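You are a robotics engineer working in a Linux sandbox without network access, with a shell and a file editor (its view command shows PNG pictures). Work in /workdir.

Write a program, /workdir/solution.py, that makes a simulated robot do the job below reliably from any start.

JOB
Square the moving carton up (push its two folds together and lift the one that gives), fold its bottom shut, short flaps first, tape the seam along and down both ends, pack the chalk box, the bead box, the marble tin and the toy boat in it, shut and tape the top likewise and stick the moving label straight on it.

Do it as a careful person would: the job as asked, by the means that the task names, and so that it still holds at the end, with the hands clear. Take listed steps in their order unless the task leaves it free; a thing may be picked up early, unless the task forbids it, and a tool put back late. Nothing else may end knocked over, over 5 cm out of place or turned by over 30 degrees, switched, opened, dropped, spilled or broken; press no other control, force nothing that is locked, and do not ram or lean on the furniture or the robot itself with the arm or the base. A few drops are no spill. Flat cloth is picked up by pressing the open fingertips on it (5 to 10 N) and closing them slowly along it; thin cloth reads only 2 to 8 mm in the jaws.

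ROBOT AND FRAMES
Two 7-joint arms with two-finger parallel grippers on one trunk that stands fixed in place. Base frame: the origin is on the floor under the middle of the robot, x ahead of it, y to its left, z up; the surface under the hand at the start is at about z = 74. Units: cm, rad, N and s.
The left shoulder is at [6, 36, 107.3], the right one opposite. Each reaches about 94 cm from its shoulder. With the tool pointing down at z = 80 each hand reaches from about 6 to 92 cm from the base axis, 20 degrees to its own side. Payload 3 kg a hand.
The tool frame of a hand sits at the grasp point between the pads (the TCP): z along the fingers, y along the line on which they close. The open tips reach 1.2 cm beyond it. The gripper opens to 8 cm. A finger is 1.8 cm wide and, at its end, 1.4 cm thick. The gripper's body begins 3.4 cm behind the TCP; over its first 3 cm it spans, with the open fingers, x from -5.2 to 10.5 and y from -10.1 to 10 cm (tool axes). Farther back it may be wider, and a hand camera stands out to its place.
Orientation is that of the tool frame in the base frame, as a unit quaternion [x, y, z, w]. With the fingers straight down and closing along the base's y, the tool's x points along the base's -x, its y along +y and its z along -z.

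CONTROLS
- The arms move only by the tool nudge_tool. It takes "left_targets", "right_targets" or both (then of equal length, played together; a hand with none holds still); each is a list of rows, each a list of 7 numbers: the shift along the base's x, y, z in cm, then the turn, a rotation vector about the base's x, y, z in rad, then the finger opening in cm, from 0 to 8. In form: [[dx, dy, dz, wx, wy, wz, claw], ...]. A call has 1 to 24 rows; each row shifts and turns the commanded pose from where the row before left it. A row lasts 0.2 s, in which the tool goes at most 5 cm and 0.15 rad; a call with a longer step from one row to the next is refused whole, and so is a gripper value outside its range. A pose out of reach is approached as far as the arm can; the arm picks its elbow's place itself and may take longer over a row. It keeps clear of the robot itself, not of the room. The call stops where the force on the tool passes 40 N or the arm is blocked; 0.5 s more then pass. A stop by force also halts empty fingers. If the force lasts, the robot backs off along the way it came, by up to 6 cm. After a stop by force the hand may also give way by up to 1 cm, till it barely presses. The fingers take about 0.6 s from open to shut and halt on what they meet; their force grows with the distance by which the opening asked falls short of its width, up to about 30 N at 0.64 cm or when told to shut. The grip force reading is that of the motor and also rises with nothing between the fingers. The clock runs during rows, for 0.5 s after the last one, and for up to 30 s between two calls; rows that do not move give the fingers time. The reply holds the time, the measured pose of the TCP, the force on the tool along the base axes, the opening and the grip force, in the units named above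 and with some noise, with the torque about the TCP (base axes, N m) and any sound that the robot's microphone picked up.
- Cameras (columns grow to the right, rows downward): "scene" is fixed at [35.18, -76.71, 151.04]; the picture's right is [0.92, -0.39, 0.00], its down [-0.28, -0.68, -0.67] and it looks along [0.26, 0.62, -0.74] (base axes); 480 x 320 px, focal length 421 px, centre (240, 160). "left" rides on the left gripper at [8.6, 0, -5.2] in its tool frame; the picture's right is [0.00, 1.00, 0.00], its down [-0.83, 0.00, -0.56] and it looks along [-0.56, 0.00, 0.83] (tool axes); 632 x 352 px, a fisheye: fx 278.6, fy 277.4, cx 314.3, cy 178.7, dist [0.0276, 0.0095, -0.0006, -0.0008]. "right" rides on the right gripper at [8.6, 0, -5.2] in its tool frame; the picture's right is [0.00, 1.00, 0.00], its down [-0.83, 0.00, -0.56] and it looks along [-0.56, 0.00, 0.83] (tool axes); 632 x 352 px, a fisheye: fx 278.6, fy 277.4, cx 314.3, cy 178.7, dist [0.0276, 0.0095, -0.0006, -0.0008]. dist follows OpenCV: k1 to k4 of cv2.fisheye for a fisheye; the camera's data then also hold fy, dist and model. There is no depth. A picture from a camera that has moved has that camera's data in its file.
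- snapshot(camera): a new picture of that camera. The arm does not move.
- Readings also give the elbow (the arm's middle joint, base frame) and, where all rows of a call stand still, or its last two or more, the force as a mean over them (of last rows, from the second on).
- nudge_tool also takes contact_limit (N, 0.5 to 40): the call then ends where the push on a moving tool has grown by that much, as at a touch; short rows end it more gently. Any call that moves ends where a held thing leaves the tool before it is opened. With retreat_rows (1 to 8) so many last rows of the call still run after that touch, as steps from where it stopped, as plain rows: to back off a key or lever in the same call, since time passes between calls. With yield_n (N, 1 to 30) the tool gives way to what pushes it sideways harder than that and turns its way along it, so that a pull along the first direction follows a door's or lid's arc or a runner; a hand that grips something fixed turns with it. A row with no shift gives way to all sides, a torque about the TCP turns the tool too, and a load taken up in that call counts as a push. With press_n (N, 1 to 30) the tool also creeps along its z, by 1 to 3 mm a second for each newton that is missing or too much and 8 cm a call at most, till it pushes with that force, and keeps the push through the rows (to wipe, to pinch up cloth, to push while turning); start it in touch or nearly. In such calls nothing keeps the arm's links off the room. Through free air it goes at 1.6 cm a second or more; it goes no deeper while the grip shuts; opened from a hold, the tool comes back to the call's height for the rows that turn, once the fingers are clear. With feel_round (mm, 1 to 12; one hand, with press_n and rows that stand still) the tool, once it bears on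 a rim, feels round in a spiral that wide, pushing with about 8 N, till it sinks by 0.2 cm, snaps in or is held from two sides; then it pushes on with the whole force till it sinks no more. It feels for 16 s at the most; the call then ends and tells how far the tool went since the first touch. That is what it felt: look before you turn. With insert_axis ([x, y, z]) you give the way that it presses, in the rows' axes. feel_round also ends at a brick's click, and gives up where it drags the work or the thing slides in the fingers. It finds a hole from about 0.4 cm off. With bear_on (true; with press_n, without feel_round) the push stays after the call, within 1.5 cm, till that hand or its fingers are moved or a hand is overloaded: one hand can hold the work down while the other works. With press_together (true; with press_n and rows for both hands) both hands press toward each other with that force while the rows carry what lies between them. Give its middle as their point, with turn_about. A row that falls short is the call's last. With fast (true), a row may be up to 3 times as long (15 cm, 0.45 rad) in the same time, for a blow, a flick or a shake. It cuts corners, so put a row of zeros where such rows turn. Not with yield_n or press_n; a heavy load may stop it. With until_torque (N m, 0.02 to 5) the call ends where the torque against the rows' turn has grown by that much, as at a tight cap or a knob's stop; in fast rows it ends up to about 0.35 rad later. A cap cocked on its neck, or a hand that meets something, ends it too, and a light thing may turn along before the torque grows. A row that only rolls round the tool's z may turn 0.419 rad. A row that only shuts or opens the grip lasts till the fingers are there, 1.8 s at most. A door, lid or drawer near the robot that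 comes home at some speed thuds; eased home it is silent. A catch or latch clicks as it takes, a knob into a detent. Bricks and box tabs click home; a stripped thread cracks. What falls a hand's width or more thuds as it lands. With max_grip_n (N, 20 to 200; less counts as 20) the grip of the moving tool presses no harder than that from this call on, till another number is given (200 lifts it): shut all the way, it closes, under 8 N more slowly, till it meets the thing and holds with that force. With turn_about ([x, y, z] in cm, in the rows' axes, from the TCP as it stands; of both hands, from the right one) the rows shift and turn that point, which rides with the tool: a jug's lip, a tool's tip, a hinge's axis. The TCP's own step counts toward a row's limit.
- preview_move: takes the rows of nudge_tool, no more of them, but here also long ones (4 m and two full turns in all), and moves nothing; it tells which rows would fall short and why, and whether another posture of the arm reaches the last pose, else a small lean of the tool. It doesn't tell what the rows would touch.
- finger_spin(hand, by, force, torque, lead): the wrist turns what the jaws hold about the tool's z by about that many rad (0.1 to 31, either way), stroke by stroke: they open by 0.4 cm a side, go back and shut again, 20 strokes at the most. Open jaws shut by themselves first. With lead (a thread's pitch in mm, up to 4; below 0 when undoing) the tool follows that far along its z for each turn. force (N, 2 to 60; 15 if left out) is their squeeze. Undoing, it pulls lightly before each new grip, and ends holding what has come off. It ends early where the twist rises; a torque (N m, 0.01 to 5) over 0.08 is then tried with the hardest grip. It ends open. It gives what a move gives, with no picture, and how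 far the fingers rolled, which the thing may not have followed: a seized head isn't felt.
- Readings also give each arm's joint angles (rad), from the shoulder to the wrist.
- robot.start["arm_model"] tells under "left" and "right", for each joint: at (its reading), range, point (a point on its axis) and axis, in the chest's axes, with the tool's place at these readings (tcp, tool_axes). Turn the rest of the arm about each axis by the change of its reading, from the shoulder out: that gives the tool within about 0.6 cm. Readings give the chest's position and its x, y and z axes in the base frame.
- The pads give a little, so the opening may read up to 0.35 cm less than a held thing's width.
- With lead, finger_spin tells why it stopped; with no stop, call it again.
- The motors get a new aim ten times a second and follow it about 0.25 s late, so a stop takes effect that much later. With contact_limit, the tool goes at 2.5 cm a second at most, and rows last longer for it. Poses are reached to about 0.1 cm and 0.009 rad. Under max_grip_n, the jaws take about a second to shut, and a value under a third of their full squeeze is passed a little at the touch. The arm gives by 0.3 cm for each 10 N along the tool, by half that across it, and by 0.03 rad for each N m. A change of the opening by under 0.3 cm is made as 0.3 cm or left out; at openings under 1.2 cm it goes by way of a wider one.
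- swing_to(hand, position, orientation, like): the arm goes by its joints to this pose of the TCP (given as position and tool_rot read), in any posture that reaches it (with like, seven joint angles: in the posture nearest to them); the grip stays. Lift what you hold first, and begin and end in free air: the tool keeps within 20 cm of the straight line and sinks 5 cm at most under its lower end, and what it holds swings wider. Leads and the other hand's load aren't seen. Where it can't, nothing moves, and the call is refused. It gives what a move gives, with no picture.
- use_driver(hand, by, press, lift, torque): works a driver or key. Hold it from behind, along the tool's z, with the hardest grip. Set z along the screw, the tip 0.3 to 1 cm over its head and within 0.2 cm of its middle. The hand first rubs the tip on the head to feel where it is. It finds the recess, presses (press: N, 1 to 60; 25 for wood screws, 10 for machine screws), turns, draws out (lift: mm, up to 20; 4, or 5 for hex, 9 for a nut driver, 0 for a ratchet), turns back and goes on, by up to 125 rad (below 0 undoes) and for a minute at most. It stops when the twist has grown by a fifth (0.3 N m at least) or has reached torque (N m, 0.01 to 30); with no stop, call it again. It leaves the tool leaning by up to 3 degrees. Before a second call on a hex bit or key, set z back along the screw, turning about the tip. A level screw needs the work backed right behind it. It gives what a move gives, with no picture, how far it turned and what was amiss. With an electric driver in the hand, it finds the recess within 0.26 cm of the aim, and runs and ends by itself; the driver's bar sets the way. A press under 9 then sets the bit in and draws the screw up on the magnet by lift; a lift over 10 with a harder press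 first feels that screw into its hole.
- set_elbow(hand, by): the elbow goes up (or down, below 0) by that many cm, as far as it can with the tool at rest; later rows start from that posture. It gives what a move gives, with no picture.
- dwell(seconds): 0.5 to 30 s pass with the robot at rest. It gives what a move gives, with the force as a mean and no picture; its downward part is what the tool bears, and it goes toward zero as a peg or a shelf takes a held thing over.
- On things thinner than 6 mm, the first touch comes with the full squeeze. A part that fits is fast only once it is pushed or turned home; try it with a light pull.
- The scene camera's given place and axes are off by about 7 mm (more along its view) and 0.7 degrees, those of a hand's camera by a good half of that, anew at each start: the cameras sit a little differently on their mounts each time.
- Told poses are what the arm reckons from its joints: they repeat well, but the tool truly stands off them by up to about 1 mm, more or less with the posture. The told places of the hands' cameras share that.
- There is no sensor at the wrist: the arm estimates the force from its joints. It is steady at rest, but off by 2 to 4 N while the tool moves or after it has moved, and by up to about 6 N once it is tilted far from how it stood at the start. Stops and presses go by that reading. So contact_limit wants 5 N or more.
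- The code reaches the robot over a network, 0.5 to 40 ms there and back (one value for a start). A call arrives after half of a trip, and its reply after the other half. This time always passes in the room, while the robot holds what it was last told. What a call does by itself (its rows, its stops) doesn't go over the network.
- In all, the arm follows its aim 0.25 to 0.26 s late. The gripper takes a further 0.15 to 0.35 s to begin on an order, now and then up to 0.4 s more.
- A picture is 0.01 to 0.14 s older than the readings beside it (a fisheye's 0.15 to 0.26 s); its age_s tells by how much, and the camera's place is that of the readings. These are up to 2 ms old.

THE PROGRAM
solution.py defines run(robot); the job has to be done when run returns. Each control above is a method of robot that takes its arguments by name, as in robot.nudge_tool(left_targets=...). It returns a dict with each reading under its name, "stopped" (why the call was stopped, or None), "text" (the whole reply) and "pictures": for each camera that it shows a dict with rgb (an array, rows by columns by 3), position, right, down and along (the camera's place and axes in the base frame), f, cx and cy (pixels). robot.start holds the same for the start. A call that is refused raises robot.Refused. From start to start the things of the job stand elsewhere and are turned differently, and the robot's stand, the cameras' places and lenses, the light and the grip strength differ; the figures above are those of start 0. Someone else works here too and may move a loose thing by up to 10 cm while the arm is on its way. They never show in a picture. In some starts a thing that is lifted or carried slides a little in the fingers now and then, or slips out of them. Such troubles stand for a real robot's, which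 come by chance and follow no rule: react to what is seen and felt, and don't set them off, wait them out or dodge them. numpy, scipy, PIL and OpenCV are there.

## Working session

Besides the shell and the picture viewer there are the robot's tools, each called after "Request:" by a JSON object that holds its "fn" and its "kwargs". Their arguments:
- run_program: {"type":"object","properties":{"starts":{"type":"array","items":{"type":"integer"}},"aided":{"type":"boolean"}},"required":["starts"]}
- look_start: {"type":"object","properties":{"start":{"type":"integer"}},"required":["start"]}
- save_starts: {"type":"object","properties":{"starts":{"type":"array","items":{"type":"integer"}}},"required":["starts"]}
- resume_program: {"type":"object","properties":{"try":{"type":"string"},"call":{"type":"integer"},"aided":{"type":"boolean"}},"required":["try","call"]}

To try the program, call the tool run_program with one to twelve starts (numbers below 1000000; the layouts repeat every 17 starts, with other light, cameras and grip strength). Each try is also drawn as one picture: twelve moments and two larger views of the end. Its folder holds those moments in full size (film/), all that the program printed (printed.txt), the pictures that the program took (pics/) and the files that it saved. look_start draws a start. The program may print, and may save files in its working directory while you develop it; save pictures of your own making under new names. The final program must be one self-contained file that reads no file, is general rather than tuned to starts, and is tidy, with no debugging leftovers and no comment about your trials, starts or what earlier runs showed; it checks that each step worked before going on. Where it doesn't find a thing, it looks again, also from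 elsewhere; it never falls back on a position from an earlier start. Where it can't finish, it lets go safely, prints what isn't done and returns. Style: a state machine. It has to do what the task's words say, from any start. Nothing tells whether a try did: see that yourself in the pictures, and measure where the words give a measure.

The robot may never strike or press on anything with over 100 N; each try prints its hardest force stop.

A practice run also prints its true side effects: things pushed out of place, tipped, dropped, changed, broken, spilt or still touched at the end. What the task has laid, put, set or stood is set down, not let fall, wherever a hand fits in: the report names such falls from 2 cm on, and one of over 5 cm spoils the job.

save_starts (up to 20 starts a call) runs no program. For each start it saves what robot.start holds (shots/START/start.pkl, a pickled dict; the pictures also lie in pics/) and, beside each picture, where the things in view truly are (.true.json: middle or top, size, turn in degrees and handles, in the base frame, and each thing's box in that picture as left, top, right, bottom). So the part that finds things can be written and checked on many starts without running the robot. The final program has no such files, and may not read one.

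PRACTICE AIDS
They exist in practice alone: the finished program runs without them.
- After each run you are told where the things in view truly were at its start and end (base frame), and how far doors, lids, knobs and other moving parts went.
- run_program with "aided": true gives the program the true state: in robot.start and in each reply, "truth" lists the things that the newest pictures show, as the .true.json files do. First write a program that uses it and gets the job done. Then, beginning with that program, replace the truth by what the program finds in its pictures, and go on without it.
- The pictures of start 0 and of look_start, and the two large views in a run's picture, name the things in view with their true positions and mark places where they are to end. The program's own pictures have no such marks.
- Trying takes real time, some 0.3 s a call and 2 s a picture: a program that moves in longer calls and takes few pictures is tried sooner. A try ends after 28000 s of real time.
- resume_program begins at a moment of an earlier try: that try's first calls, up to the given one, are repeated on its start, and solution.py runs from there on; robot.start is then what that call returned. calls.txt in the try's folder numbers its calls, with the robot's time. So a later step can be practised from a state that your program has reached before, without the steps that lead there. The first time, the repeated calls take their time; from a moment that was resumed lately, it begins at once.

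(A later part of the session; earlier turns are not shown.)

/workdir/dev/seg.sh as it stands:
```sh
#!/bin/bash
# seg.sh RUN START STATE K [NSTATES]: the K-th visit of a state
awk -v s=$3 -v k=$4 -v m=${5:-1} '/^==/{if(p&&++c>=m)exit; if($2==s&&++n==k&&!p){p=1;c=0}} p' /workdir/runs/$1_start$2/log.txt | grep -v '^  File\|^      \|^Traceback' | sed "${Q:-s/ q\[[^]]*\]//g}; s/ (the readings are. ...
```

```bash
cd /workdir && sed -n 1,330p src/p_job.py
```

```text
# ---------------------------------------------------------------- the job

def touching(point, axes, edge, opening=0.0):
    """The pose that brings a point of the hand, given in the tool's axes, to a place."""
    return point - axes @ edge, axes, opening


def folding(crease, outward, angle, reach, lean=0.0):
    """Shut fingers against the outside of a flap that is folded inward by an angle from upright.

    Their inner edge is at a reach from the crease. It must not slide toward the flap's end: that drags the carton along.
    """
    along, face = UP * cos(angle) - outward * sin(angle), outward * cos(angle) + UP * sin(angle)
    if angle + lean < 0:
        reach, edge = 7.4, vec(-0.9, 0, reach - 6.2)
    elif angle + lean < 90:
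        edge = vec(-0.9, 0, 1.2)
    else:
        reach, edge = reach - 1.8, vec(0.9, 0, 1.2)
    return touching(crease + reach * along + CARD * face, leaning(outward, lean), edge)


def spreading(crease, outward, angle, reach, lean):
    """Shut fingers against the inside of a flap that is bent outward by an angle from upright."""
    return touching(crease + reach * (UP * cos(angle) + outward * sin(angle)), leaning(outward, lean),
                    vec(0.9 if angle - lean < 90 else -0.9, 0, 1.2))


def clamping(place, height, roll, squeeze, lift=0.0):
    """Both hands' open fingertips against the end walls of a carton that is rolled about its length."""
    rolled, pitch = turn(UP, place.yaw) @ turn(X, roll), np.interp(roll, [30, 150], [44, -45])
    corner = 0.9 * np.sign(pitch)
    return {hand: touching(place(0, 0, height + lift) + rolled @ vec(side * (11 + CARD - squeeze), 0, corner),
                           rolled @ tool(vec(-side * cos(pitch), 0, -sin(pitch)), -UP), vec(-corner, 0, 1.2), 8)
            for hand, side in SIDE.items()}


def together(stages):
    return {hand: [stage[hand] for stage in stages] for hand in HANDS}


SQUARING, BOTTOM, PACKING = "squaring the carton up", "shutting and taping the bottom", "packing the "
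TOP, LABELLING = "shutting and taping the top", "sticking the label on"

# After trouble in a state: the hands that draw back, and the state to go on with. Any other state is tried again.
RECOVERY = {state: way for states, way in (
    (("place_flat", "open_up"), (HANDS, "check_flat")),
    (("check_flat",), (HANDS, "survey")),
    (("stand_up", "square"), (HANDS, "find_carton")),
    (("fold_short", "put_back", "fold_long", "hold_shut", "check_seam", "spread"), (HANDS, "check_open")),
    (("take_gun", "aim_gun", "tape", "return_gun"), ([RIGHT], "take_gun")),
    (("turn_over",), (HANDS, "check_seam")),
    (("take_toy", "pack_toy"), ([LEFT], "check_toy")),
    (("stick_label",), (HANDS, "take_label"))) for state in states}
MOST_VISITS = 10                                        # a visit that ends in trouble counts twice
FLAPS = ((7.5, 90), (11, 180), (7.5, 270), (11, 0))     # how far from the middle each flap's crease is, and which way
SHUT, FOLDED = (90,) * 4, (42, 57)                      # long and short flaps spring back this far

# The way of the gun's roller: along the seam, the height over it, and the handle's tilt. The first wall is met at a
# steep tilt, which keeps the hand's body over the label feeder.
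TAB = 4.35
BEFORE_WALL = [(-17, 7, -45), (-17, -TAB, -45), (-13.5, -TAB, -45)]
UP_WALL = [(-2.5, -50), (0, -56), (2, -60)]
OVER_EDGE = [(-12 + 2.2 * share, 2, -60 + 65 * share) for share in np.linspace(0.2, 1, 5)]
ALONG_SEAM = [(-6, 7), (-1, 10), (5, 15), (11, 22)]
ROUND_EDGE = [(12, 1.2, 30), (13, 1, 45), (13.4, -1.3, 77)]


class Job:
    """Each state is a method that does one step, checks it and returns the name of the next state."""

    def __init__(self, robot):
        self.arms = Arms(robot)
        self.eyes = Eyes(self.arms)
        self.visits, self.toys, self.bottom_up, self.taped = Counter(), list(TOYS), True, False
        self.fold = self.work = self.box = self.gun = self.toy_place = self.held = None
        self.shear, self.flaps = 0, np.zeros(4)
        self.todo = [SQUARING, BOTTOM, *(PACKING + toy.name for toy in TOYS), TOP, LABELLING]

    def step(self, state):
        self.visits[state] += 1
        if self.visits[state] > MOST_VISITS:
            return "give_up"
        try:
            return getattr(self, state)()
        except (Trouble, ValueError, self.arms.robot.Refused) as trouble:
            print("In %s: %s" % (state, trouble))
        self.visits[state] += 1
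        hands, again = RECOVERY.get(state, (HANDS, state))
        self.draw_back(hands)
        return again

    def done(self, part):
        if part in self.todo:
            self.todo.remove(part)
            self.visits.clear()

    def draw_back(self, hands):
        """Lifts hands clear of the carton. They keep what they carry, and let go of anything else."""
        arms = self.arms
        with suppress(Trouble):
            for hand in hands:
                if hand != arms.load and arms.claw[hand] == 0 and arms.opening(hand) > 0.15:
                    arms.grip({hand: min(8, arms.opening(hand) + 3)}, strict=False)
            back = {hand: withdrawn(arms.aim[hand], 0 if hand == arms.load else 5) for hand in hands}
            arms.move({hand: [pose, raised(pose, max(0, TABLE + RIM[True] + 13 - pose[0][2]) * UP)]
                       for hand, pose in back.items()}, step=2, strict=False)

    @property
    def rim(self):
        """Height of the creases that are uppermost."""
        return RIM[self.bottom_up]

    def over_box(self, hand):
        end = SIDE[hand] * self.box.a
        return self.box(0, 0, RIM[True] + 16) + 12 * end, leaning(end, 8), 8

    def see_box(self, hands, choices=(), shears=(), leeway=1.5):
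        """Measures the standing carton from above. Returns whether it is where it was."""
        self.arms.enter({hand: [self.over_box(hand)] for hand in hands})
        before, guesses = self.box, [(*self.box.values, shear, *self.flaps) for shear in (self.shear, *shears)]
        self.box, self.shear, self.flaps = self.eyes.box(hands, self.bottom_up, guesses, choices)
        return self.box.near(before, leeway, 4 * leeway)

    def confirm_box(self, hands):
        self.eyes.confirm("carton", hands, partial(standing_carton, self.bottom_up), "card",
                          (*self.box.values, self.shear, *self.flaps), (2, 5, 5, 5, 5))

    @staticmethod
    def over_flat(place, height, spread=11):
        """Both hands on a line through the flat carton's middle, the fingertips at a height."""
        return {hand: (place(-SIDE[hand] * spread, 0, height + 1.2), leaning(-place.a), 2) for hand in HANDS}

    def survey(self):
        arms, farther = self.arms, self.visits["survey"] // 2 * vec(-3, 0, 3)
        arms.enter({hand: [(vec(48, 22 * SIDE[hand], 116) + farther, leaning(-X, -12))] for hand in HANDS})
        flat = self.eyes.survey()
        arms.enter({hand: [raised(pose, farther)] for hand, pose in self.over_flat(Place(flat.x - 3, flat.y, -90), 30, 17).items()})
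        self.fold = self.eyes.calibrate().moved(a=-18.5)
        return "place_flat"

    def place_flat(self):
        """Slides the flat carton to where a finger fits beside each fold; it may have to push the toys' board aside."""
        arms, flat, (low, high) = self.arms, self.fold.moved(a=18.5), self.eyes.lane()
        goal = Place(self.eyes.front() + 5, low + 18.5 + np.clip((high - low - 37) / 2, FINGER_ROOM, 5), -90)
        swing, way = np.clip(wrap(goal.yaw - flat.yaw), -90, 90), [flat]
        if abs(swing) > 8:
            turning = Place(goal.x, max(goal.y, low + 23), flat.yaw)
            way += [turning.moved(yaw=angle) for angle in steps(0, swing, 8)]
        if high - goal.y - 18.5 < FINGER_ROOM + 0.5:
            way += [goal, goal.moved(a=-FINGER_ROOM - 0.8)]
        line = [place.moved(yaw=swing - np.clip(swing, -40, 40)) for place in way + [goal]]
        way = together([self.over_flat(place, 0.65) for place in line])
        arms.enter({hand: [raised(way[hand][0], 14 * UP), *way[hand]] for hand in HANDS})
        arms.move(together([self.over_flat(line[0], 2)]))
        arms.move(together([self.over_flat(line[0], 0.65)]), step=0.3)
        arms.move({hand: way[hand][1:] for hand in HANDS}, step=2, angle=0.1, hold=1)
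        arms.move(together([self.over_flat(line[-1], 10)]))
        self.fold = goal.moved(a=-18.5)
        return "check_flat"

    def check_flat(self):
        arms, eyes = self.arms, self.eyes
        arms.enter({hand: [pose] for hand, pose in self.over_flat(self.fold.moved(a=18.5), 24, 19).items()})
        self.fold, self.shear = eyes.lying(HANDS, self.fold)
        fold, (low, high), front = self.fold, eyes.lane(), eyes.front()
        x = max(front + 7.5, 58)
        y = max(low + 17.5, min(-4, high - np.interp(x, [58, 64], [25, 18])))
        self.work = Place(x, y, bearing(vec(x, y, 0) - SHOULDER) + 95 - (x - 55) * 0.15)
        if self.shear > 31:
            return "stand_up"
        if min(high - fold.y, fold.y - 37 - low) > 2 and abs(fold.yaw + 90) < 6 and abs(fold(18.5)[0] - front - 5) < 3:
            return "open_up"
        return "place_flat"

    def open_up(self):
        """Pushes the two folds together, so that the right one rises, and takes it on till the walls are past square.

        The left hand has to lean away from the rising wall; the carton slides right so that it stays off the toys.
        """
        arms, start = self.arms, self.fold
        aside, ahead = max(0, 13.5 - (self.eyes.lane()[1] - start.y)), max(0, 54 - start.x)
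        body = np.array([[-4.3, 0, -5.2], [-4.3, 0, -8.7]])

        def poses(angle, squeeze, lower=0.0, share=0.0):
            at = start.moved(aside * share * np.interp(angle, [30, 55], [0, 1]), ahead * share - 1.3)
            lean = np.clip(angle - 46, 0, 28)
            axes, height = leaning(-at.a, lean), np.interp(angle, [10, 25], [0.25, 0.55]) + 2.3 * sin(lean)
            corners = at.local(at(0, 0, height - CARD) + body @ axes.T)
            fold = CARD * sin(angle) + max(0, *(corners[:, 0] - corners[:, 2] * cos(angle) / sin(angle)))
            right = fold + 22 + 15 * cos(angle) + CARD * sin(angle) + lower * max(0, -cos(angle))
            return (touching(at(squeeze, 0, height), axes, vec(-0.9, 0, 1.2), 5),
                    touching(at(right - squeeze, 0, max(0.4, 0.28 + 15 * sin(angle) - lower)),
                             turn(at.b, 5) @ leaning(-at.a), vec(0.9, 0, 1.2), 5))

        def play(stages, **options):
            arms.move(dict(zip(HANDS, zip(*(poses(*stage) for stage in stages)))), **options)

        def check(least):
            if min(-SIDE[hand] * arms.force(hand) @ start.a for hand in HANDS) < least:
                raise Trouble("a finger missed its fold")

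        seat = self.shear if self.shear > 9 else 2
        beside, widest = poses(seat, -0.65, 3 * (seat > 2)), poses(104, 0, 2.4, 1)
        arms.enter({hand: [raised(beside[i], 14 * UP), beside[i], poses(55, 0, 2.4, 1)[i], widest[i]]
                    for i, hand in enumerate(HANDS)}, 86)
        arms.move({hand: [raised(pose, z * UP) for z in (3, 1.5)] for hand, pose in zip(HANDS, beside)})
        if seat == 2:
            play([(2, -0.65), (2, 0)], step=0.3)
            play([(2, 1.1), (5, 1.1)], step=0.13)
            check(10)
            play([(10, 0.8), (15, 0.55), (25, 0.35), (35, 0.2), (44, 0.1), (35, 0), (25, 0), (14, -0.3), (12, -0.8)], step=0.8)
            seat = 12
        play([(seat, -0.8, 3), (seat, 0.3, 3), (seat + 8, 0.3, 2.6)], step=0.4)
        play([(angle, 0.15, 2.4, np.interp(angle, [seat + 18, 52 + seat / 4], [0, 1])) for angle in steps(seat + 13, 75, 6)], step=0.9)
        play([(angle, 0.2, 2.4, 1) for angle in (80, 85, 90, 95, 100, 104)], step=0.6, hold=6)
        play([(angle, 0, 2.4, 1) for angle in range(100, 49, -10)] + [(44, -0.3, 2.4, 1)], step=1.5)
        self.fold = start.moved(a=0.8 * aside, b=ahead)
        arms.move({hand: [raised(arms.aim[hand], 14 * UP)] for hand in HANDS}, strict=False)
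        return "check_flat"

    def pinches(self, hand):
        return self.arms.claw[hand] == 0 and 0.12 < self.arms.opening(hand) < 0.7

    def pinch(self, hands):
        self.arms.grip({hand: 0 for hand in hands})
        if not all(map(self.pinches, hands)):
            raise Trouble("there is no flap between the fingers")

    def stand_up(self):
        """Takes the upper bottom flap and sets the carton on its top flaps."""
        arms, tube, work, shear = self.arms, self.fold, self.work, self.shear
        crease = tube(11 + 15 * cos(shear) - PINCH, -WALL / 2, CARD * 1.5 + 15 * sin(shear))
        upright = shear + 10.5                          # relieved of their weight, the walls open farther
        end = work(PINCH - 7.5 * cos(upright), -7.675 * sin(upright), self.rim - 0.1)
        swing = wrap(work.yaw + 180 - tube.yaw)

        def holding(point, pitch, yaw=0.0, back=0.0, opening=0):
            tilt = turn(UP, yaw) @ turn(tube.a, -pitch)
            return point - (5.8 + back) * tilt @ tube.b, tilt @ turn(UP, -12) @ tool(tube.b, -tube.a), opening

        pitch = np.interp(shear, [25, 42], [22, 10])
        above = vec(0, -np.clip(crease[1], 0, 7), 12)   # no nearer to the left shoulder than the elbow allows
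        reach = [holding(crease + shift, pitch, 0, back, 5) for shift, back in ((above, 5), (0, 5), (0, 0))]
        lift = [holding(crease + 4 * UP, pitch + 10), holding(0.7 * crease + 0.3 * end + 9 * UP, 40),
                holding(end + 6 * UP, 70, swing / 3), holding(end + 3 * UP, 92, swing)]
        self.box, self.shear, self.flaps = work, upright, np.zeros(4)
        arms.enter({RIGHT: [(work(-24, 6, 38), leaning(-work.a))], LEFT: reach + lift})
        arms.move({LEFT: reach[1:2]}, step=3)
        self.eyes.confirm("carton", [LEFT], lying_carton, "card", (*tube.values, shear), [2])
        arms.move({LEFT: reach[2:]}, step=3)
        self.pinch([LEFT])
        arms.move({LEFT: lift}, step=3, angle=0.12)
        arms.move({LEFT: [holding(end + 0.15 * UP, 90, swing)]}, step=1)
        self.pinch([LEFT])
        return "square"

    def find_carton(self):
        """After a mishap in standing it up, the carton may stand or lie."""
        with suppress(Trouble):
            self.see_box(HANDS, [(-24, 0), (0,)] * 2, (50, 90))
            return "square"
        return "check_flat"

    def square(self):
        """Holds both long flaps, shears the walls past square and back, and bends these flaps outward."""
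        arms, hold, free = self.arms, {hand: PINCH for hand in HANDS}, [h for h in HANDS if not self.pinches(h)]
        nearer = np.clip(np.linalg.norm((self.work() - SHOULDER * MIRROR[LEFT])[:2]) - 67, 0, 7)

        def pinching(hand, box, shear, bend=0.0, opening=0):
            side = SIDE[hand]
            crease = box(side * (hold[hand] - 7.5 * cos(shear)), -side * 7.675 * sin(shear), self.rim - 0.1)
            tilt = turn(box.a, side * bend)
            return crease + 5.8 * tilt @ UP, tilt @ leaning(side * box.a, 12), opening

        def both(stages):
            return {hand: [pinching(hand, self.work.moved(a=nearer * bend / 55), shear, bend) for shear, bend in stages]
                    for hand in HANDS}

        arms.enter({hand: [raised(pinching(hand, self.box, self.shear, 0, 5), 12 * UP + 6 * SIDE[hand] * self.box.a),
                           *both([(70, 0), (90, 55)])[hand]] for hand in free})
        box, shear, _ = self.eyes.box(free, True, [(*self.box.values, self.shear + more, *self.flaps) for more in (0, 5)])
        if LEFT not in free:
            hold[LEFT] = box.local(arms.pose(LEFT)[0])[0] + 7.5 * cos(shear)
        take = {hand: pinching(hand, box, shear, -self.flaps[1 + SIDE[hand]], 5) for hand in free}
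        arms.move({hand: [raised(pose, 6 * UP + 1.2 * SIDE[hand] * box.a), pose] for hand, pose in take.items()}, step=3)
        self.pinch(free)
        past = 136 + (shear > 70) * (90 - shear) / 3 if shear < 90 else 50
        arms.move(both([(s, 0) for s in [*steps(shear, past, 8), past, past, *steps(past, 90, 8)]]), step=2)
        arms.move(both([(90, bend) for bend in (15, 30, 45, 55, 55, 40, 20)]), strict=False)
        arms.grip({hand: 5 for hand in HANDS})
        self.box, self.shear, self.flaps = self.work.moved(a=nearer * 20 / 55), 90, vec(-24, 0, -24, 0)
        arms.move({hand: [withdrawn(arms.aim[hand], 5), self.over_box(hand)] for hand in HANDS}, strict=False)
        return "check_open"

    def check_open(self):
        """Looks how the upper flaps stand, and picks the step that they call for."""
        self.see_box(HANDS, [(-24 if self.bottom_up else -65, 0, *FOLDED)] * 4)
        long, short = self.flaps[::2], self.flaps[1::2]
        if self.bottom_up and max(self.flaps) < 20 and abs(self.shear - 90) > 2 + 2 * self.visits["square"]:
            return "square"
        self.done(SQUARING)
        leeway = 2 if self.visits["fold_long"] or self.visits["spread"] > 2 else 4.5
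        if min(short) > -20 and not self.box.near(self.work, leeway, 10) and self.visits["put_back"] < 3:
            return "put_back"
        if self.toys and not self.bottom_up:
            return "spread" if max(self.flaps) > -40 else "take_toy"
        if min(short) < 30:
            return "spread" if max(long) > 10 else "fold_short"
        return "fold_long"

    def crease(self, flap, along=0.0, height=0.0):
        """A point on a flap's crease, and the way outward from there."""
        half, way = FLAPS[flap]
        outward = heading(self.box.yaw + way)
        return self.box(along, 0, self.rim + height) + half * outward, outward

    def fold_short(self):
        arms, flap = self.arms, {LEFT: 3, RIGHT: 1}

        def at(angle, out=0.0, up=0.0):
            poses, reach = {}, np.interp(angle, [0, 130], [6.3, 5])
            for hand in HANDS:
                crease, outward = self.crease(flap[hand], 0, up - 0.1)
                poses[hand] = folding(crease + out * outward, outward, angle, reach)
            return poses

        first = min(0, *self.flaps[1::2]) - 3
```

```bash
cd /workdir && sed -n 520,713p src/p_job.py; cat src/z_dev.py; cat tmp/t28.py tmp/t29.py
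```

```text
    def check_seam(self):
        """A strip that falls short gets another one over it, twice at most."""
        self.see_box(HANDS, [(42, 90), (90,)] * 2)
        bare = self.eyes.untaped(self.box, self.rim + CARD)
        if not bare:
            self.done(BOTTOM if self.bottom_up else TOP)
        else:
            print("No tape is seen on the carton's " + " and ".join(bare))
            if min(self.flaps) < 60:
                return "check_open"
            if self.visits["tape"] < 3:
                return "hold_shut"
            self.visits.clear()
        return "turn_over" if self.bottom_up else "take_label"

    def turn_over(self):
        """Rolls the carton over in the air."""
        box, aloft, work = self.box, Place(self.work.x + 6, self.work.y, 90), self.work
        self.carry((box, 10.6, 0), [(box, 15.6, 0), *((aloft, 21, roll) for roll in range(0, 181, 10)),
                                    (work, 12.4, 180), (work, 8.4, 180)], (work, 7.4, 180))
        self.bottom_up, self.flaps, self.taped = False, np.zeros(4), False
        return "check_open"

    def spread(self):
        """Bends two opposite flaps outward, so that the hand fits in; going together, they keep the carton still."""
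        arms, long = self.arms, max(self.flaps[::2]) > -40
        flap = {LEFT: 2, RIGHT: 0} if long else {LEFT: 3, RIGHT: 1}

        def at(angle, height=0.0):
            return {hand: spreading(*self.crease(flap[hand], 7 * long, height), angle,
                                    np.interp(angle, [0, 90, 130], [5.6, 5, 4.2]), np.interp(angle, [0, 90], [22, 10]))
                    for hand in HANDS}

        first, last = -18 - np.clip(max(self.flaps[list(flap.values())]), 0, 40), 76 if self.bottom_up else 125
        bend, leave = [at(angle) for angle in steps(first, last, 9)], [at(last - 35), at(last - 70), at(last - 85, 9)]
        arms.enter(together([at(first, 9), *bend, *leave]))
        arms.move(together([at(first, 4)]), step=3)
        self.confirm_box(HANDS)
        arms.move(together(bend), step=1.3, hold=1)
        arms.move(together(leave), step=2.5)
        self.flaps[list(flap.values())] = -24 if self.bottom_up else -65
        return "check_open"

    def in_slot(self, toy, height=0.0):
        a, b, z, roll, lean = toy.slot
        return self.box(a, b, z + height), turn(self.box.b, -roll) @ leaning(-self.box.b, -lean)

    def holds(self, toy):
        return abs(self.arms.opening(LEFT) + 0.15 - toy.size[1]) < 0.5

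    def take_toy(self):
        arms, eyes, toy = self.arms, self.eyes, self.toys[0]
        around = eyes.boards["yellow"] if arms.lost is None or self.visits["take_toy"] > 4 else Place(*arms.lost[:2], 0)
        arms.enter({RIGHT: [(self.box(-27, 0, 27), leaning(-self.box.a, 12), 0)],
                    LEFT: [(around(0, 0, 32) - 2 * Y, leaning(Y, -26), 8)]})
        place = eyes.toy(toy, around, 30)

        def over(height, way):
            return (way(0, 0, eyes.floor(way) + toy.grip + height), leaning(way.a, -toy.slot[4]),
                    min(8, toy.size[1] + 2))

        def plan(way):
            return [over(12, way), over(0, way), over(19, way), self.in_slot(toy, 17), self.in_slot(toy)]

        oblong = toy.size[0] > toy.size[1]
        ways = [place.moved(yaw=yaw) for yaw in (0, 180)] if oblong else [Place(place.x, place.y, yaw) for yaw in (45, 90, 135)]
        way = max(ways, key=lambda way: min(0.4, best_ease(LEFT, plan(way))) - abs(wrap(way.yaw - 45)) / 1000)
        arms.enter({LEFT: plan(way)}, 88)
        place = eyes.toy(toy, place, 16)
        way = place.facing(way.yaw, 180 if oblong else 1)
        arms.move({LEFT: [over(9, way), over(4.5, way)]}, step=3)
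        arms.move({LEFT: [over(0, way)]}, step=0.5, contact_limit=12)
        eyes.confirm_toy(toy, place)
        arms.grip({LEFT: 0}, hold=2)
        if not self.holds(toy):
            raise Trouble("the %s is not between the fingers" % toy.name)
        arms.load, arms.lost, self.toy_place = LEFT, None, over(0, way)[:2]
        arms.move({LEFT: [raised(self.toy_place, height * UP) for height in (2, 19)]}, step=3)
        return "pack_toy"

    def pack_toy(self):
        arms, toy = self.arms, self.toys[0]
        arms.enter({LEFT: [self.in_slot(toy, 17), self.in_slot(toy)]}, 90)
        self.box, self.shear, self.flaps = self.eyes.box(HANDS, False, [(*self.box.values, self.shear, *self.flaps)])
        arms.move({LEFT: [self.in_slot(toy, 12), self.in_slot(toy, 8)]}, step=2.5)
        self.confirm_box([RIGHT])
        if arms.move({LEFT: [self.in_slot(toy, 2)]}, step=0.5, strict=False, contact_limit=10):
            arms.move({LEFT: [self.in_slot(toy)]}, step=0.15, strict=False, contact_limit=6)
        if self.box.local(arms.pose(LEFT)[0])[2] > self.rim - 2:
            raise Trouble("the %s does not go into the carton" % toy.name)
        arms.load = None
        arms.grip({LEFT: toy.size[1] + 0.7}, hold=2)
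        arms.move({LEFT: [self.in_slot(toy, 4), self.in_slot(toy, 17)]}, step=2)
        return "check_toy"

    def check_toy(self):
        arms, toy = self.arms, self.toys[0]
        if arms.load and self.holds(toy):
            return "pack_toy"
        arms.load = None
        arms.enter({LEFT: [(self.box(0, 0, 21), leaning(-self.box.b, -22), 8)]})
        if self.eyes.packed(toy, self.box):
            self.done(PACKING + self.toys.pop(0).name)
            arms.lost = None
        return "take_toy" if self.toys else "check_open"

    def nipping(self, place, a, z, pitch, opening=0.0):
        """The right hand's pose with one finger over and one under the label, their tips at a place."""
        return (*compose((place(a, 0, z), turn(UP, place.yaw) @ turn(Y, pitch)), inverse(self.held)), opening)

    def take_label(self):
        """Nips the end that stands out from the feeder, and peels the label off."""
        arms, brown, self.held = self.arms, self.eyes.boards["brown"], inverse(LABEL_GRIP)
        if arms.load:
            return "stick_label"
        guess = Place(brown.x + 7, brown.y - 8, 0)
        arms.enter({RIGHT: [(guess(-8, 0, FEEDER + 9), leaning(X, -35), 4)]})
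        label = self.eyes.label(RIGHT, guess, FEEDER)
        near = [self.nipping(label, NIP - back, FEEDER + z, 46, 4) for back, z in ((7, 7), (4, 0.8), (0, 0.8))]
        peel = [self.nipping(label, NIP + 0.45 * s, FEEDER + 0.8 + 0.83 * s, 46 + s) for s in (2, 6, 11, 16)]
        arms.enter({RIGHT: near + peel}, TABLE + FEEDER + 4)
        arms.move({RIGHT: near[1:2]}, step=1.5)
        self.eyes.confirm("label", [RIGHT], partial(level, LABEL, FEEDER), "label", label.values)
        arms.move({RIGHT: near[2:]}, step=1.5, hold=1)
        arms.grip({RIGHT: 0}, hold=2)
        arms.load = RIGHT
        arms.move({RIGHT: peel + [raised(peel[-1], 6 * UP)]}, step=0.6)
        return "stick_label"

    def dabbing(self, spot, a, height, lean=0.0, opening=3.6):
        return touching(spot(a, 0, self.rim + CARD + height), leaning(spot.a, lean), vec(0.9 * (lean > 0), 0, 1.2), opening)

    def stick_label(self):
        """Lays the free end on a long flap; the left hand holds it there while the right one slides out."""
        arms, top = self.arms, self.rim + CARD
        self.see_box([LEFT])
        spot = self.box.moved(b=3.4)

        def laying(slope, height=0.0, back=0.0, opening=0):
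            length = np.interp(slope, [10, 50], [9.45, 9.55])
            return self.nipping(spot, 5.7 - length * cos(slope) - back, top + length * sin(slope) + height,
                                np.interp(slope, [10, 50], [47, 41]), opening)

        arms.enter({LEFT: [self.dabbing(spot, 12, 11, 20), self.dabbing(spot, 4, 0, 33)],
                    RIGHT: [laying(50, 9), laying(50), laying(11), laying(11, 8, 8)]}, TABLE + top + 14)
        arms.move({RIGHT: [laying(50, 3)]}, step=3, hold=3)
        try:
            self.held = self.eyes.label_in_hand()
        except Trouble:
            arms.load = arms.load if self.visits["stick_label"] < 3 else None
            raise
        self.confirm_box([LEFT])
        arms.move({RIGHT: [laying(50, 1.5), *map(laying, steps(50, 12, 8))]}, step=0.6)
        arms.move({LEFT: [self.dabbing(spot, 6, 3, 33), self.dabbing(spot, 4, 1, 33)]}, step=2)
        arms.move({LEFT: [self.dabbing(spot, 4, -0.3, 33)]}, step=0.25, hold=2)
        arms.load = None
        arms.grip({RIGHT: 1.3}, hold=2)
        arms.move({RIGHT: [laying(12, 0, 3.5, 1.3), laying(12, 2, 5.5, 1.3)]}, step=0.4, strict=False)
        arms.move({RIGHT: [laying(12, 14, 12, 1.3)], LEFT: [self.dabbing(spot, 4, 3, 33)]}, step=2, strict=False)
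        return "press_label"

    def press_label(self):
        self.see_box(HANDS)
        arms, spot = self.arms, self.box.moved(b=3.4)
        arms.enter({LEFT: [self.dabbing(spot, a, height) for a, height in ((4.7, 12), (4.7, 0), (-4.7, 0))],
                    RIGHT: [raised(self.over_box(RIGHT), -14 * spot.a)]})
        arms.move({LEFT: [self.dabbing(spot, 4.7, 2)]})
        for a in np.linspace(4.7, -4.7, 7):
            arms.move({LEFT: [self.dabbing(spot, a, height) for height in (1, 0.6, 0.3, 0, -0.3, -0.3, -0.3, -0.3, 1)]})
        arms.move({LEFT: [self.dabbing(spot, -4, 8)]})
        return "check_label"

    def check_label(self):
        if not self.see_box(HANDS):
            return "press_label"
        if not self.eyes.label(LEFT, self.box, self.rim + CARD).near(self.box.moved(b=3.4), 3, 7):
            print("The label does not lie straight on the top")
            return "give_up"
        self.done(LABELLING)
        return "give_up" if self.todo else None

    def give_up(self):
        """Sets down what is carried, lifts the hands clear and tells what is left."""
        arms = self.arms
        with suppress(Trouble, arms.robot.Refused):
            if arms.load == RIGHT and arms.opening(RIGHT) > 1:
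                self.return_gun()
            elif arms.load == LEFT:
                arms.enter({LEFT: [raised(self.toy_place, 19 * UP), self.toy_place]})
                arms.move({LEFT: [self.toy_place]}, step=0.5, strict=False, contact_limit=8)
                arms.load = None
        self.draw_back(HANDS)
        print("Not done: " + ", ".join(self.todo))
        return None
# ---- dev only
import pickle, json, time, traceback
np.set_printoptions(precision=1, suppress=True, linewidth=220)
_log=open('log.txt','w')
def log(*a): _log.write(' '.join(str(x) for x in a)+'\n'); _log.flush()
TRUTH={}; NCALL=[0]; QUIET=[False]
def _f(v): return '['+' '.join('%.1f'%x for x in v)+']'
_call=Arms.call
def _logged(self,name,**kw):
    try: rep=_call(self,name,**kw)
    except Exception as e: log('REFUSED',name,e); raise
    NCALL[0]+=1
    if name=='snapshot':
        for t in rep.get('truth') or []: TRUTH[t['name']]=dict(t,n=NCALL[0])
        return rep
    if name=='preview_move':
        if 'short' in rep['text']: log('#%d preview'%NCALL[0],rep['text'][:220])
        return rep
    hs=[h for h in HANDS if h+'_targets' in kw or kw.get('hand')==h]
    ex=[l for l in rep['text'].split('\n') if not l.startswith(('t:','left_','right_','chest','left joints','right joints','stops so far'))]
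    if not QUIET[0] or ex and not ex[0].startswith('heard'):
        log('#%d %.0fs%s'%(NCALL[0],rep['t'],' sw' if name=='swing_to' else ''),*['%s%s F%s o%.1f q%s'%(h[0].upper(),_f(self.pose(h)[0]),_f(self.force(h)),self.opening(h),'['+' '.join('%.2f'%x for x in self.joints(h))+']') for h in hs],' | '.join(ex)[:200])
    return rep
Arms.call=_logged
import sys
def _pic(self,cam,_o=Arms.picture):
    pic=_o(self,cam); tr=self.readings.get('truth'); name='%03d_%s_%s'%(NCALL[0],STATE[0],cam[0])
    pickle.dump({'pic':pic,'truth':tr,'state':{k:v for k,v in self.readings.items() if k.startswith(('left','right','t'))and k!='truth'}},open(name+'.pkl','wb')); cv2.imwrite(name+'.png',pic['rgb'][:,:,::-1]); return pic
Arms.picture=_pic; STATE=['']
def tell(*keys):
    for n,t in TRUTH.items():
        if any(k in n for k in keys) and t['n']>=NCALL[0]-1: log('   T',n,{k:v for k,v in t.items() if k in('centre','top','yaw','tilt','now','handles')})
def angles():
    c=TRUTH.get('moving carton'); i=TRUTH.get('moving carton inside'); new=lambda t:t and t['n']>=NCALL[0]-1
    log('   A',' '.join('%s=%.0f'%(''.join(w[0] for w in n.split()[2:]),t['now']) for n,t in sorted(TRUTH.items()) if 'now' in t and new(t) and abs(t['now'])>1.5), new(c) and (c['centre'],c['yaw'],c['tilt']), new(i) and i['top'])
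def _settle(fits,*a,_o=settle,**k):
    r=_o(fits,*a,**k); log('   fit',*['%s %.2f'%(_f(f.values),f.agreement) for f in fits]); return r
settle=_settle
def _wrapeyes(name):
    o=getattr(Eyes,name)
    def w(self,*a,**k):
        try: return o(self,*a,**k)
        finally: angles()
    setattr(Eyes,name,w)
for _n in ('calibrate','lying','box','confirm'): _wrapeyes(_n)
def _gih(self,_o=Eyes.gun_in_hand):
    r=_o(self); t=TRUTH.get('red tape gun')
    if t and t['n']>=NCALL[0]-1:
        g=compose(self.arms.pose(RIGHT),r); log('   gun err centre',_f(g[0]+g[1]@vec(5,1.67,0)-t['centre']),'handle',_f(g[0]+g[1]@vec(-4.4,0,0)-t['handles'][0]))
    return r
Eyes.gun_in_hand=_gih
def _gun(self,*a,_o=Eyes.gun):
    r=_o(self,*a); log('   gun centre',_f(r(5,1.67)),'%.1f'%r.yaw); tell('gun'); return r
Eyes.gun=_gun
def _toy(self,toy,*a,_o=Eyes.toy):
    r=_o(self,toy,*a); log('   toy',r and _f(r.values)); tell(toy.name); return r
Eyes.toy=_toy
def _pack(self,_o=Job.pack_toy):
    try: return _o(self)
    finally: tell('chalk','bead','tin','boat'); angles()
Job.pack_toy=_pack
def _look(self,*a,_o=Eyes.look):
    r=_o(self,*a)
    if 'label' in STATE[0]: tell('moving label')
    return r
Eyes.look=_look

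def print(*a,_p=print): _p(*a); log('!!',*a)

def _conf(self,what,*a,_o=Eyes.confirm):
    log('   confirm',what,_f(a[3]))
    try: return _o(self,what,*a)
    finally:
        if 'carton' not in what: tell(what)
Eyes.confirm=_conf

def _conft(self,toy,*a,_o=Eyes.confirm_toy):
    try: return _o(self,toy,*a)
    finally: tell(toy.name)
Eyes.confirm_toy=_conft
import re,glob,sys
for d in sorted(glob.glob('runs/%s_start*'%sys.argv[1])):
    st='';out=[];cur=[]
    for l in open(d+'/log.txt').read().split('\n')+['== end']:
        if l.startswith('=='):
            if st=='tape' and len(cur)>10:
                Ls=[i for i,x in enumerate(cur) if re.match(r'#\d+ \d+s L\[',x)]; i=Ls[2]
                f=re.search(r'F\[([^]]*)\]',cur[i]).group(1); n=Ls[3]-i
                out.append('Lf[%s] n%d'%(f,n))
            if st=='hold_shut':
                out.append('| hold F%s '%re.search(r'F\[([^]]*)\]',[x for x in cur if ' L[' in x][-1]).group(1).split()[2]+' '.join(re.findall(r'[bf][tb]f=(\d+)',[x for x in cur if x.startswith('   A')][-1])))
            st=l.split()[1]; cur=[]
        else: cur.append(l)
    print(d[5:],*out)
import re,glob,sys
for d in sorted(glob.glob('runs/%s_start*'%sys.argv[1])):
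    st='';out=[];cur=[]
    for l in open(d+'/log.txt').read().split('\n')+['== end']:
        if l.startswith('=='):
            if st=='tape' and len(cur)>10:
                Ls=[i for i,x in enumerate(cur) if re.match(r'#\d+ \d+s L\[',x)]; i=Ls[2]
                out[-1]+=' || '+re.search(r'L\[.*?\] F\[[^]]*\]',cur[i]).group(0)
            if st=='hold_shut':
                A=[x for x in cur if x.startswith('   A')][-1]; fit=[x for x in cur if x.startswith('   fit')][-1]
                out.append(re.search(r'L\[.*?\] F\[[^]]*\]',[x for x in cur if ' L[' in x][-1]).group(0)+' '+' '.join(re.findall(r'[bf]tf=(\d+)',A))+' '+A[A.find('('):]+fit[6:30])
            st=l.split()[1]; cur=[]
        else: cur.append(l)
    if len(out)>1: print(d[-3:],out[1])
```

```bash
cd /workdir && python3 tmp/t28.py 077; python3 tmp/t29.py 077; W=230 bash dev/seg.sh 077 307 hold_shut 2 4 | head -90
```

```text
077_start300 | hold F7.4 86 2 85 Lf[-1.4 0.1 9.4] n12 | hold F10.1 90 87 90 87 Lf[0.8 1.4 9.0] n10
077_start301 | hold F9.1 87 87 2 Lf[-0.9 -2.0 8.3] n12 | hold F7.3 89 88 89 89 Lf[-1.2 0.7 9.8] n13
077_start302 | hold F11.9 89 88 4 Lf[-4.1 2.7 17.5] n11 | hold F10.8 90 88 90 88 Lf[-3.0 3.1 12.8] n11
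077_start303 | hold F9.1 87 2 88 Lf[-2.3 1.5 9.8] n13 | hold F8.3 90 86 90 86 Lf[-2.7 3.2 10.7] n10
077_start304 | hold F5.5 86 86 Lf[-2.0 4.6 11.2] n12 | hold F8.4 90 88 90 87 Lf[-1.3 3.7 10.9] n11
077_start305 | hold F14.0 87 2 88 Lf[-3.3 1.0 13.7] n13 | hold F7.3 90 85 90 86 Lf[-1.5 0.3 8.7] n11
077_start306 | hold F12.3 87 2 87 Lf[-3.4 -0.4 16.0] n14 | hold F5.7 90 82 90 84 Lf[-3.5 1.2 10.5] n12
077_start307 | hold F10.5 87 2 87 2 Lf[-2.2 1.2 11.1] n12 | hold F7.0 90 80 90 80 Lf[-1.5 -0.8 0.1] n18 | hold F4.6 90 86 90 86 Lf[-2.2 1.2 0.4] n9
077_start308 | hold F6.9 86 86 Lf[-3.7 0.5 6.9] n12 | hold F6.4 90 85 90 84 Lf[-0.8 -2.2 3.2] n12
077_start309
077_start310 | hold F9.9 87 2 87 2 Lf[-2.3 1.3 11.0] n12 | hold F8.3 90 87 90 87 Lf[-2.3 3.0 10.9] n12
077_start311 | hold F9.7 86 2 86 Lf[-3.4 3.8 10.5] n13 | hold F9.8 90 86 90 87 Lf[-5.0 3.4 9.9] n12
300 L[53.7 -4.5 86.1] F[-2.6 0.0 10.1] 87 87 ([64.1, -7.0, 79.3], -60.0, 90) [57.4, -10.9, 74.8] [57.7 -11.1 120.4 92.9  || L[60.4 -2.5 86.0] F[0.8 1.4 9.0]
301 L[53.4 -2.1 86.2] F[-0.8 -1.5 7.3] 88 89 ([63.9, -4.5, 79.4], -59.0, 90) [57.3, -8.5, 74.9] [57.5 -8.8 120.9 92.6 9 || L[60.1 -0.1 86.0] F[-1.2 0.7 9.8]
302 L[53.1 2.0 86.0] F[-2.4 2.0 10.8] 88 88 ([63.7, 0.7, 79.2], -55.0, 90) [57.4, -3.7, 74.8] [57.8 -4.4 125.0 93.0 8 || L[59.7 4.5 86.0] F[-3.0 3.1 12.8]
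303 L[54.5 -4.5 86.0] F[-3.5 2.0 8.3] 86 86 ([65.0, -7.3, 79.2], -61.0, 90) [58.2, -10.9, 74.8] [58.3 -11.4 119.1 92.9  || L[61.0 -3.0 85.9] F[-2.7 3.2 10.7]
304 L[53.8 -0.2 86.1] F[-1.2 0.6 8.4] 88 87 ([64.4, -2.0, 79.2], -56.0, 90) [58.1, -6.3, 74.8] [58.5 -6.4 124.0 92.8 9 || L[60.5 2.2 86.0] F[-1.3 3.7 10.9]
305 L[52.5 9.3 86.1] F[-2.2 -2.7 7.3] 85 86 ([63.4, 8.8, 79.2], -49.0, 90) [57.6, 3.7, 74.8] [57.7 3.6 130.8 92.6 85 || L[58.9 12.5 85.9] F[-1.5 0.3 8.7]
306 L[53.5 -5.0 86.2] F[-2.7 -1.5 5.7] 82 84 ([64.0, -7.0, 79.2], -60.0, 90) [57.3, -10.8, 74.8] [57.5 -10.9 119.7 92.7  || L[59.8 -2.6 86.0] F[-3.5 1.2 10.5]
307 L[60.0 -4.2 86.4] F[-0.6 0.1 7.0] 80 80 ([70.3, -7.4, 79.3], -65.0, 90) [63.4, -10.7, 74.8] [63.7 -10.7 115.0 92.9  || L[67.1 -2.5 86.0] F[-1.5 -0.8 0.1]
308 L[53.0 2.3 86.2] F[-1.5 -0.2 6.4] 85 84 ([63.5, 0.6, 79.3], -55.0, 90) [57.2, -3.8, 74.8] [57.5 -4.2 125.6 93.4 8 || L[59.5 4.6 86.0] F[-0.8 -2.2 3.2]
310 L[53.6 3.8 86.1] F[-2.6 -0.1 8.3] 87 87 ([64.2, 2.8, 79.2], -52.0, 90) [58.2, -1.9, 74.8] [58.3 -2.3 127.7 92.8 8 || L[59.9 6.4 86.0] F[-2.3 3.0 10.9]
311 L[53.4 -2.8 86.2] F[-1.7 3.9 9.8] 86 87 ([64.1, -4.9, 79.3], -58.0, 90) [57.6, -9.0, 74.8] [57.6 -9.1 121.8 92.5 8 || L[59.8 -0.7 86.0] F[-5.0 3.4 9.9]
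== hold_shut 395 502s
#397 504s L[61.4 -3.4 99.6] F[0.5 0.0 0.7] o8.0 
#398 506s L[61.4 -3.5 94.1] F[-0.1 -1.0 2.0] o8.0 
#399 508s L[60.2 -4.0 87.7] F[2.0 1.3 4.4] o8.0 
#400 509s L[60.0 -4.2 86.4] F[-0.6 0.1 7.0] o8.0 
#401 511s R[65.3 -23.9 98.0] F[1.6 0.8 2.0] o0.0 
#403 514s R[68.1 -21.9 107.8] F[2.8 -0.5 0.3] o7.9 
   fit [63.7 -10.7 115.0 92.9 83.8 86.5 84.6 86.8] 0.94
   fit [63.7 -10.7 115.0 92.9 83.9 86.3 84.8 86.8] 0.94
   A bbf=90 btf=80 bw=92 fbf=90 ftf=80 lbf=90 ltf=90 lw=88 rtf=89 ([70.3, -7.4, 79.3], -65.0, 90) [63.4, -10.7, 74.8]
== take_gun 404 514s
#406 517s R[68.6 -43.1 102.1] F[1.8 -0.6 2.2] o7.0 
   fit [68.8 -42.7 0.1] 0.90
   fit [61.2 -42.7 180.1] 0.62
   fit [68.9 -42.7 0.3] 0.82
   gun centre [73.8 -41.0 74.0] 0.3
#409 518s R[68.7 -42.7 102.1] F[2.0 -0.7 2.1] o7.0 
#410 520s R[64.6 -42.8 86.2] F[2.2 1.1 3.0] o7.0 
   fit [68.8 -42.8 0.2] 0.89
   fit [61.1 -42.8 180.1] 0.86
   fit [68.8 -42.8 0.1] 0.80
   gun centre [73.8 -41.1 74.0] 0.1
   T red tape gun {'centre': [73.7, -41.2, 78.0], 'yaw': 0.0, 'tilt': 0, 'handles': [[64.4, -43.0, 78.0]]}
#412 521s R[66.3 -42.8 82.6] F[2.0 -1.5 2.8] o7.0 
#413 524s R[68.7 -42.8 78.1] F[1.5 0.6 3.6] o7.0 
   confirm tape gun [68.8 -42.8 0.1]
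   fit [69.0 -42.6 -1.9] 0.51
   A btf=80 bw=92 fbf=90 ftf=80 lbf=90 ltf=89 lw=88 ([70.3, -7.4, 79.3], -65.0, 90) [63.4, -10.7, 74.8]
   T red tape gun {'centre': [73.7, -41.2, 78.0], 'yaw': 0.0, 'tilt': 0, 'handles': [[64.4, -43.0, 78.0]]}
#415 526s R[68.6 -42.8 78.2] F[1.4 -0.3 3.6] o2.2 
#416 527s R[68.6 -42.8 82.1] F[0.9 -1.1 -1.8] o2.2 
#417 528s sw R[68.8 -42.8 91.0] F[1.1 0.3 -4.2] o2.2 
#418 529s sw R[68.7 -42.8 102.0] F[1.5 0.9 -2.9] o2.2 
   fit [0.3 0.0 3.0] 0.50
   fit [1.2 -0.0 -8.4] 0.07
   fit [0.3 0.1 3.5] 0.48
   gun err centre [0.1 -0.1 -0.0] handle [0.1 0.0 0.3]
== aim_gun 419 529s
#420 532s sw R[73.5 -40.6 114.3] F[1.6 0.0 -2.4] o2.2 
#421 534s sw R[77.8 -40.6 103.0] F[0.3 0.7 0.1] o2.2 
   fit [0.5 0.1 2.8] 0.42
   fit [1.1 0.0 -5.6] 0.10
   fit [0.4 0.1 3.3] 0.42
   gun err centre [-0.1 0.2 -0.1] handle [-0.4 -0.0 -0.2]
#423 537s R[76.2 -37.6 91.8] F[-0.2 0.4 -0.3] o2.2 
== tape 423 537s
#424 538s R[76.1 -37.4 91.9] F[-0.2 -0.8 -2.7] o2.2 
#425 539s R[76.0 -37.1 91.8] F[1.5 -0.7 -3.2] o2.2 
#426 540s R[75.9 -36.9 91.9] F[1.0 -0.6 -3.4] o2.2 
#427 542s R[75.8 -36.8 91.8] F[2.3 -2.0 -2.0] o2.2 
#428 543s R[75.7 -36.6 91.8] F[4.1 -6.0 -1.0] o2.2 heard: rip
#429 545s R[76.7 -38.5 93.6] F[-0.6 1.5 -3.2] o2.2 heard: rip
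#430 546s sw R[75.7 -36.1 97.6] F[1.5 -0.8 -0.3] o2.2 
#431 548s sw R[74.3 -33.2 101.0] F[0.3 -1.0 -0.3] o2.2 
#432 549s sw R[72.5 -29.5 103.8] F[2.0 -0.6 -0.6] o2.2 
#433 550s sw R[70.7 -25.5 105.5] F[2.9 -0.9 -2.1] o2.2 
#434 552s sw R[68.6 -21.1 106.4] F[2.5 0.0 -0.4] o2.2 
#435 553s R[68.6 -21.1 106.2] F[2.2 -0.3 2.4] o2.2 
#436 554s R[68.6 -21.1 106.0] F[1.8 0.0 4.2] o2.2 
#437 555s R[68.6 -21.1 105.8] F[2.2 -0.4 5.5] o2.2 
#438 556s R[68.6 -21.1 105.7] F[2.2 -0.8 10.9] o2.2 heard: rip
#439 559s R[64.1 -11.5 105.8] F[2.3 -1.8 9.6] o2.2 heard: rip, rip, rip
#440 563s L[70.2 1.3 89.5] F[0.7 -0.9 -1.0] o6.0 
#441 568s R[57.3 3.0 105.2] F[2.5 -0.5 7.2] o2.2 heard: rip, rip, rip
#442 571s R[50.4 17.9 91.0] F[2.5 1.6 -0.4] o2.2 
#443 573s L[67.0 -2.5 87.6] F[-0.5 -0.5 -0.6] o6.0 
#444 575s L[67.1 -2.5 86.0] F[-1.5 -0.8 0.1] o6.0 
#445 576s R[50.5 17.7 91.0] F[1.4 2.9 -2.5] o2.2 
#446 578s R[50.6 17.4 91.0] F[0.8 2.5 -1.1] o2.2 
#447 579s R[50.8 17.2 91.0] F[1.0 2.0 -0.1] o2.2 
#448 580s R[50.8 17.1 91.0] F[0.5 5.2 -1.1] o2.2 
#449 581s R[50.9 16.8 91.0] F[-0.5 4.4 -1.5] o2.2 
#450 582s R[51.0 16.5 91.0] F[-0.6 5.4 -0.3] o2.2 
#451 583s R[51.1 16.3 91.0] F[-0.5 4.7 0.1] o2.2 
#452 584s R[51.1 16.3 89.9] F[0.0 3.3 1.3] o2.2 
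#453 586s R[51.3 16.1 89.9] F[0.6 3.7 -0.3] o2.2 
#454 587s R[51.4 15.9 89.9] F[0.9 3.4 -0.6] o2.2 
#455 588s R[51.5 15.6 89.9] F[0.7 4.1 -0.8] o2.2 
#456 589s R[51.5 15.6 88.9] F[-1.6 1.8 -0.7] o2.2 
#457 590s R[51.6 15.4 88.9] F[0.2 4.4 -2.2] o2.2 
#458 591s R[51.7 15.2 88.9] F[-1.9 5.2 -0.4] o2.2 
#459 592s R[51.7 15.1 87.9] F[0.5 1.8 -0.1] o2.2 
#460 596s R[56.6 4.7 99.2] F[0.0 4.0 -1.8] o2.2 heard: snap
#461 598s R[55.1 7.8 99.1] F[0.9 -0.3 -1.8] o2.2 
#462 599s L[73.2 15.8 96.5] F[-1.0 -1.8 0.0] o6.0 R[55.1 7.8 111.5] F[0.6 0.7 -2.2] o2.2 
#463 602s R[63.8 -10.6 113.5] F[2.1 0.0 -1.6] o2.2 
```

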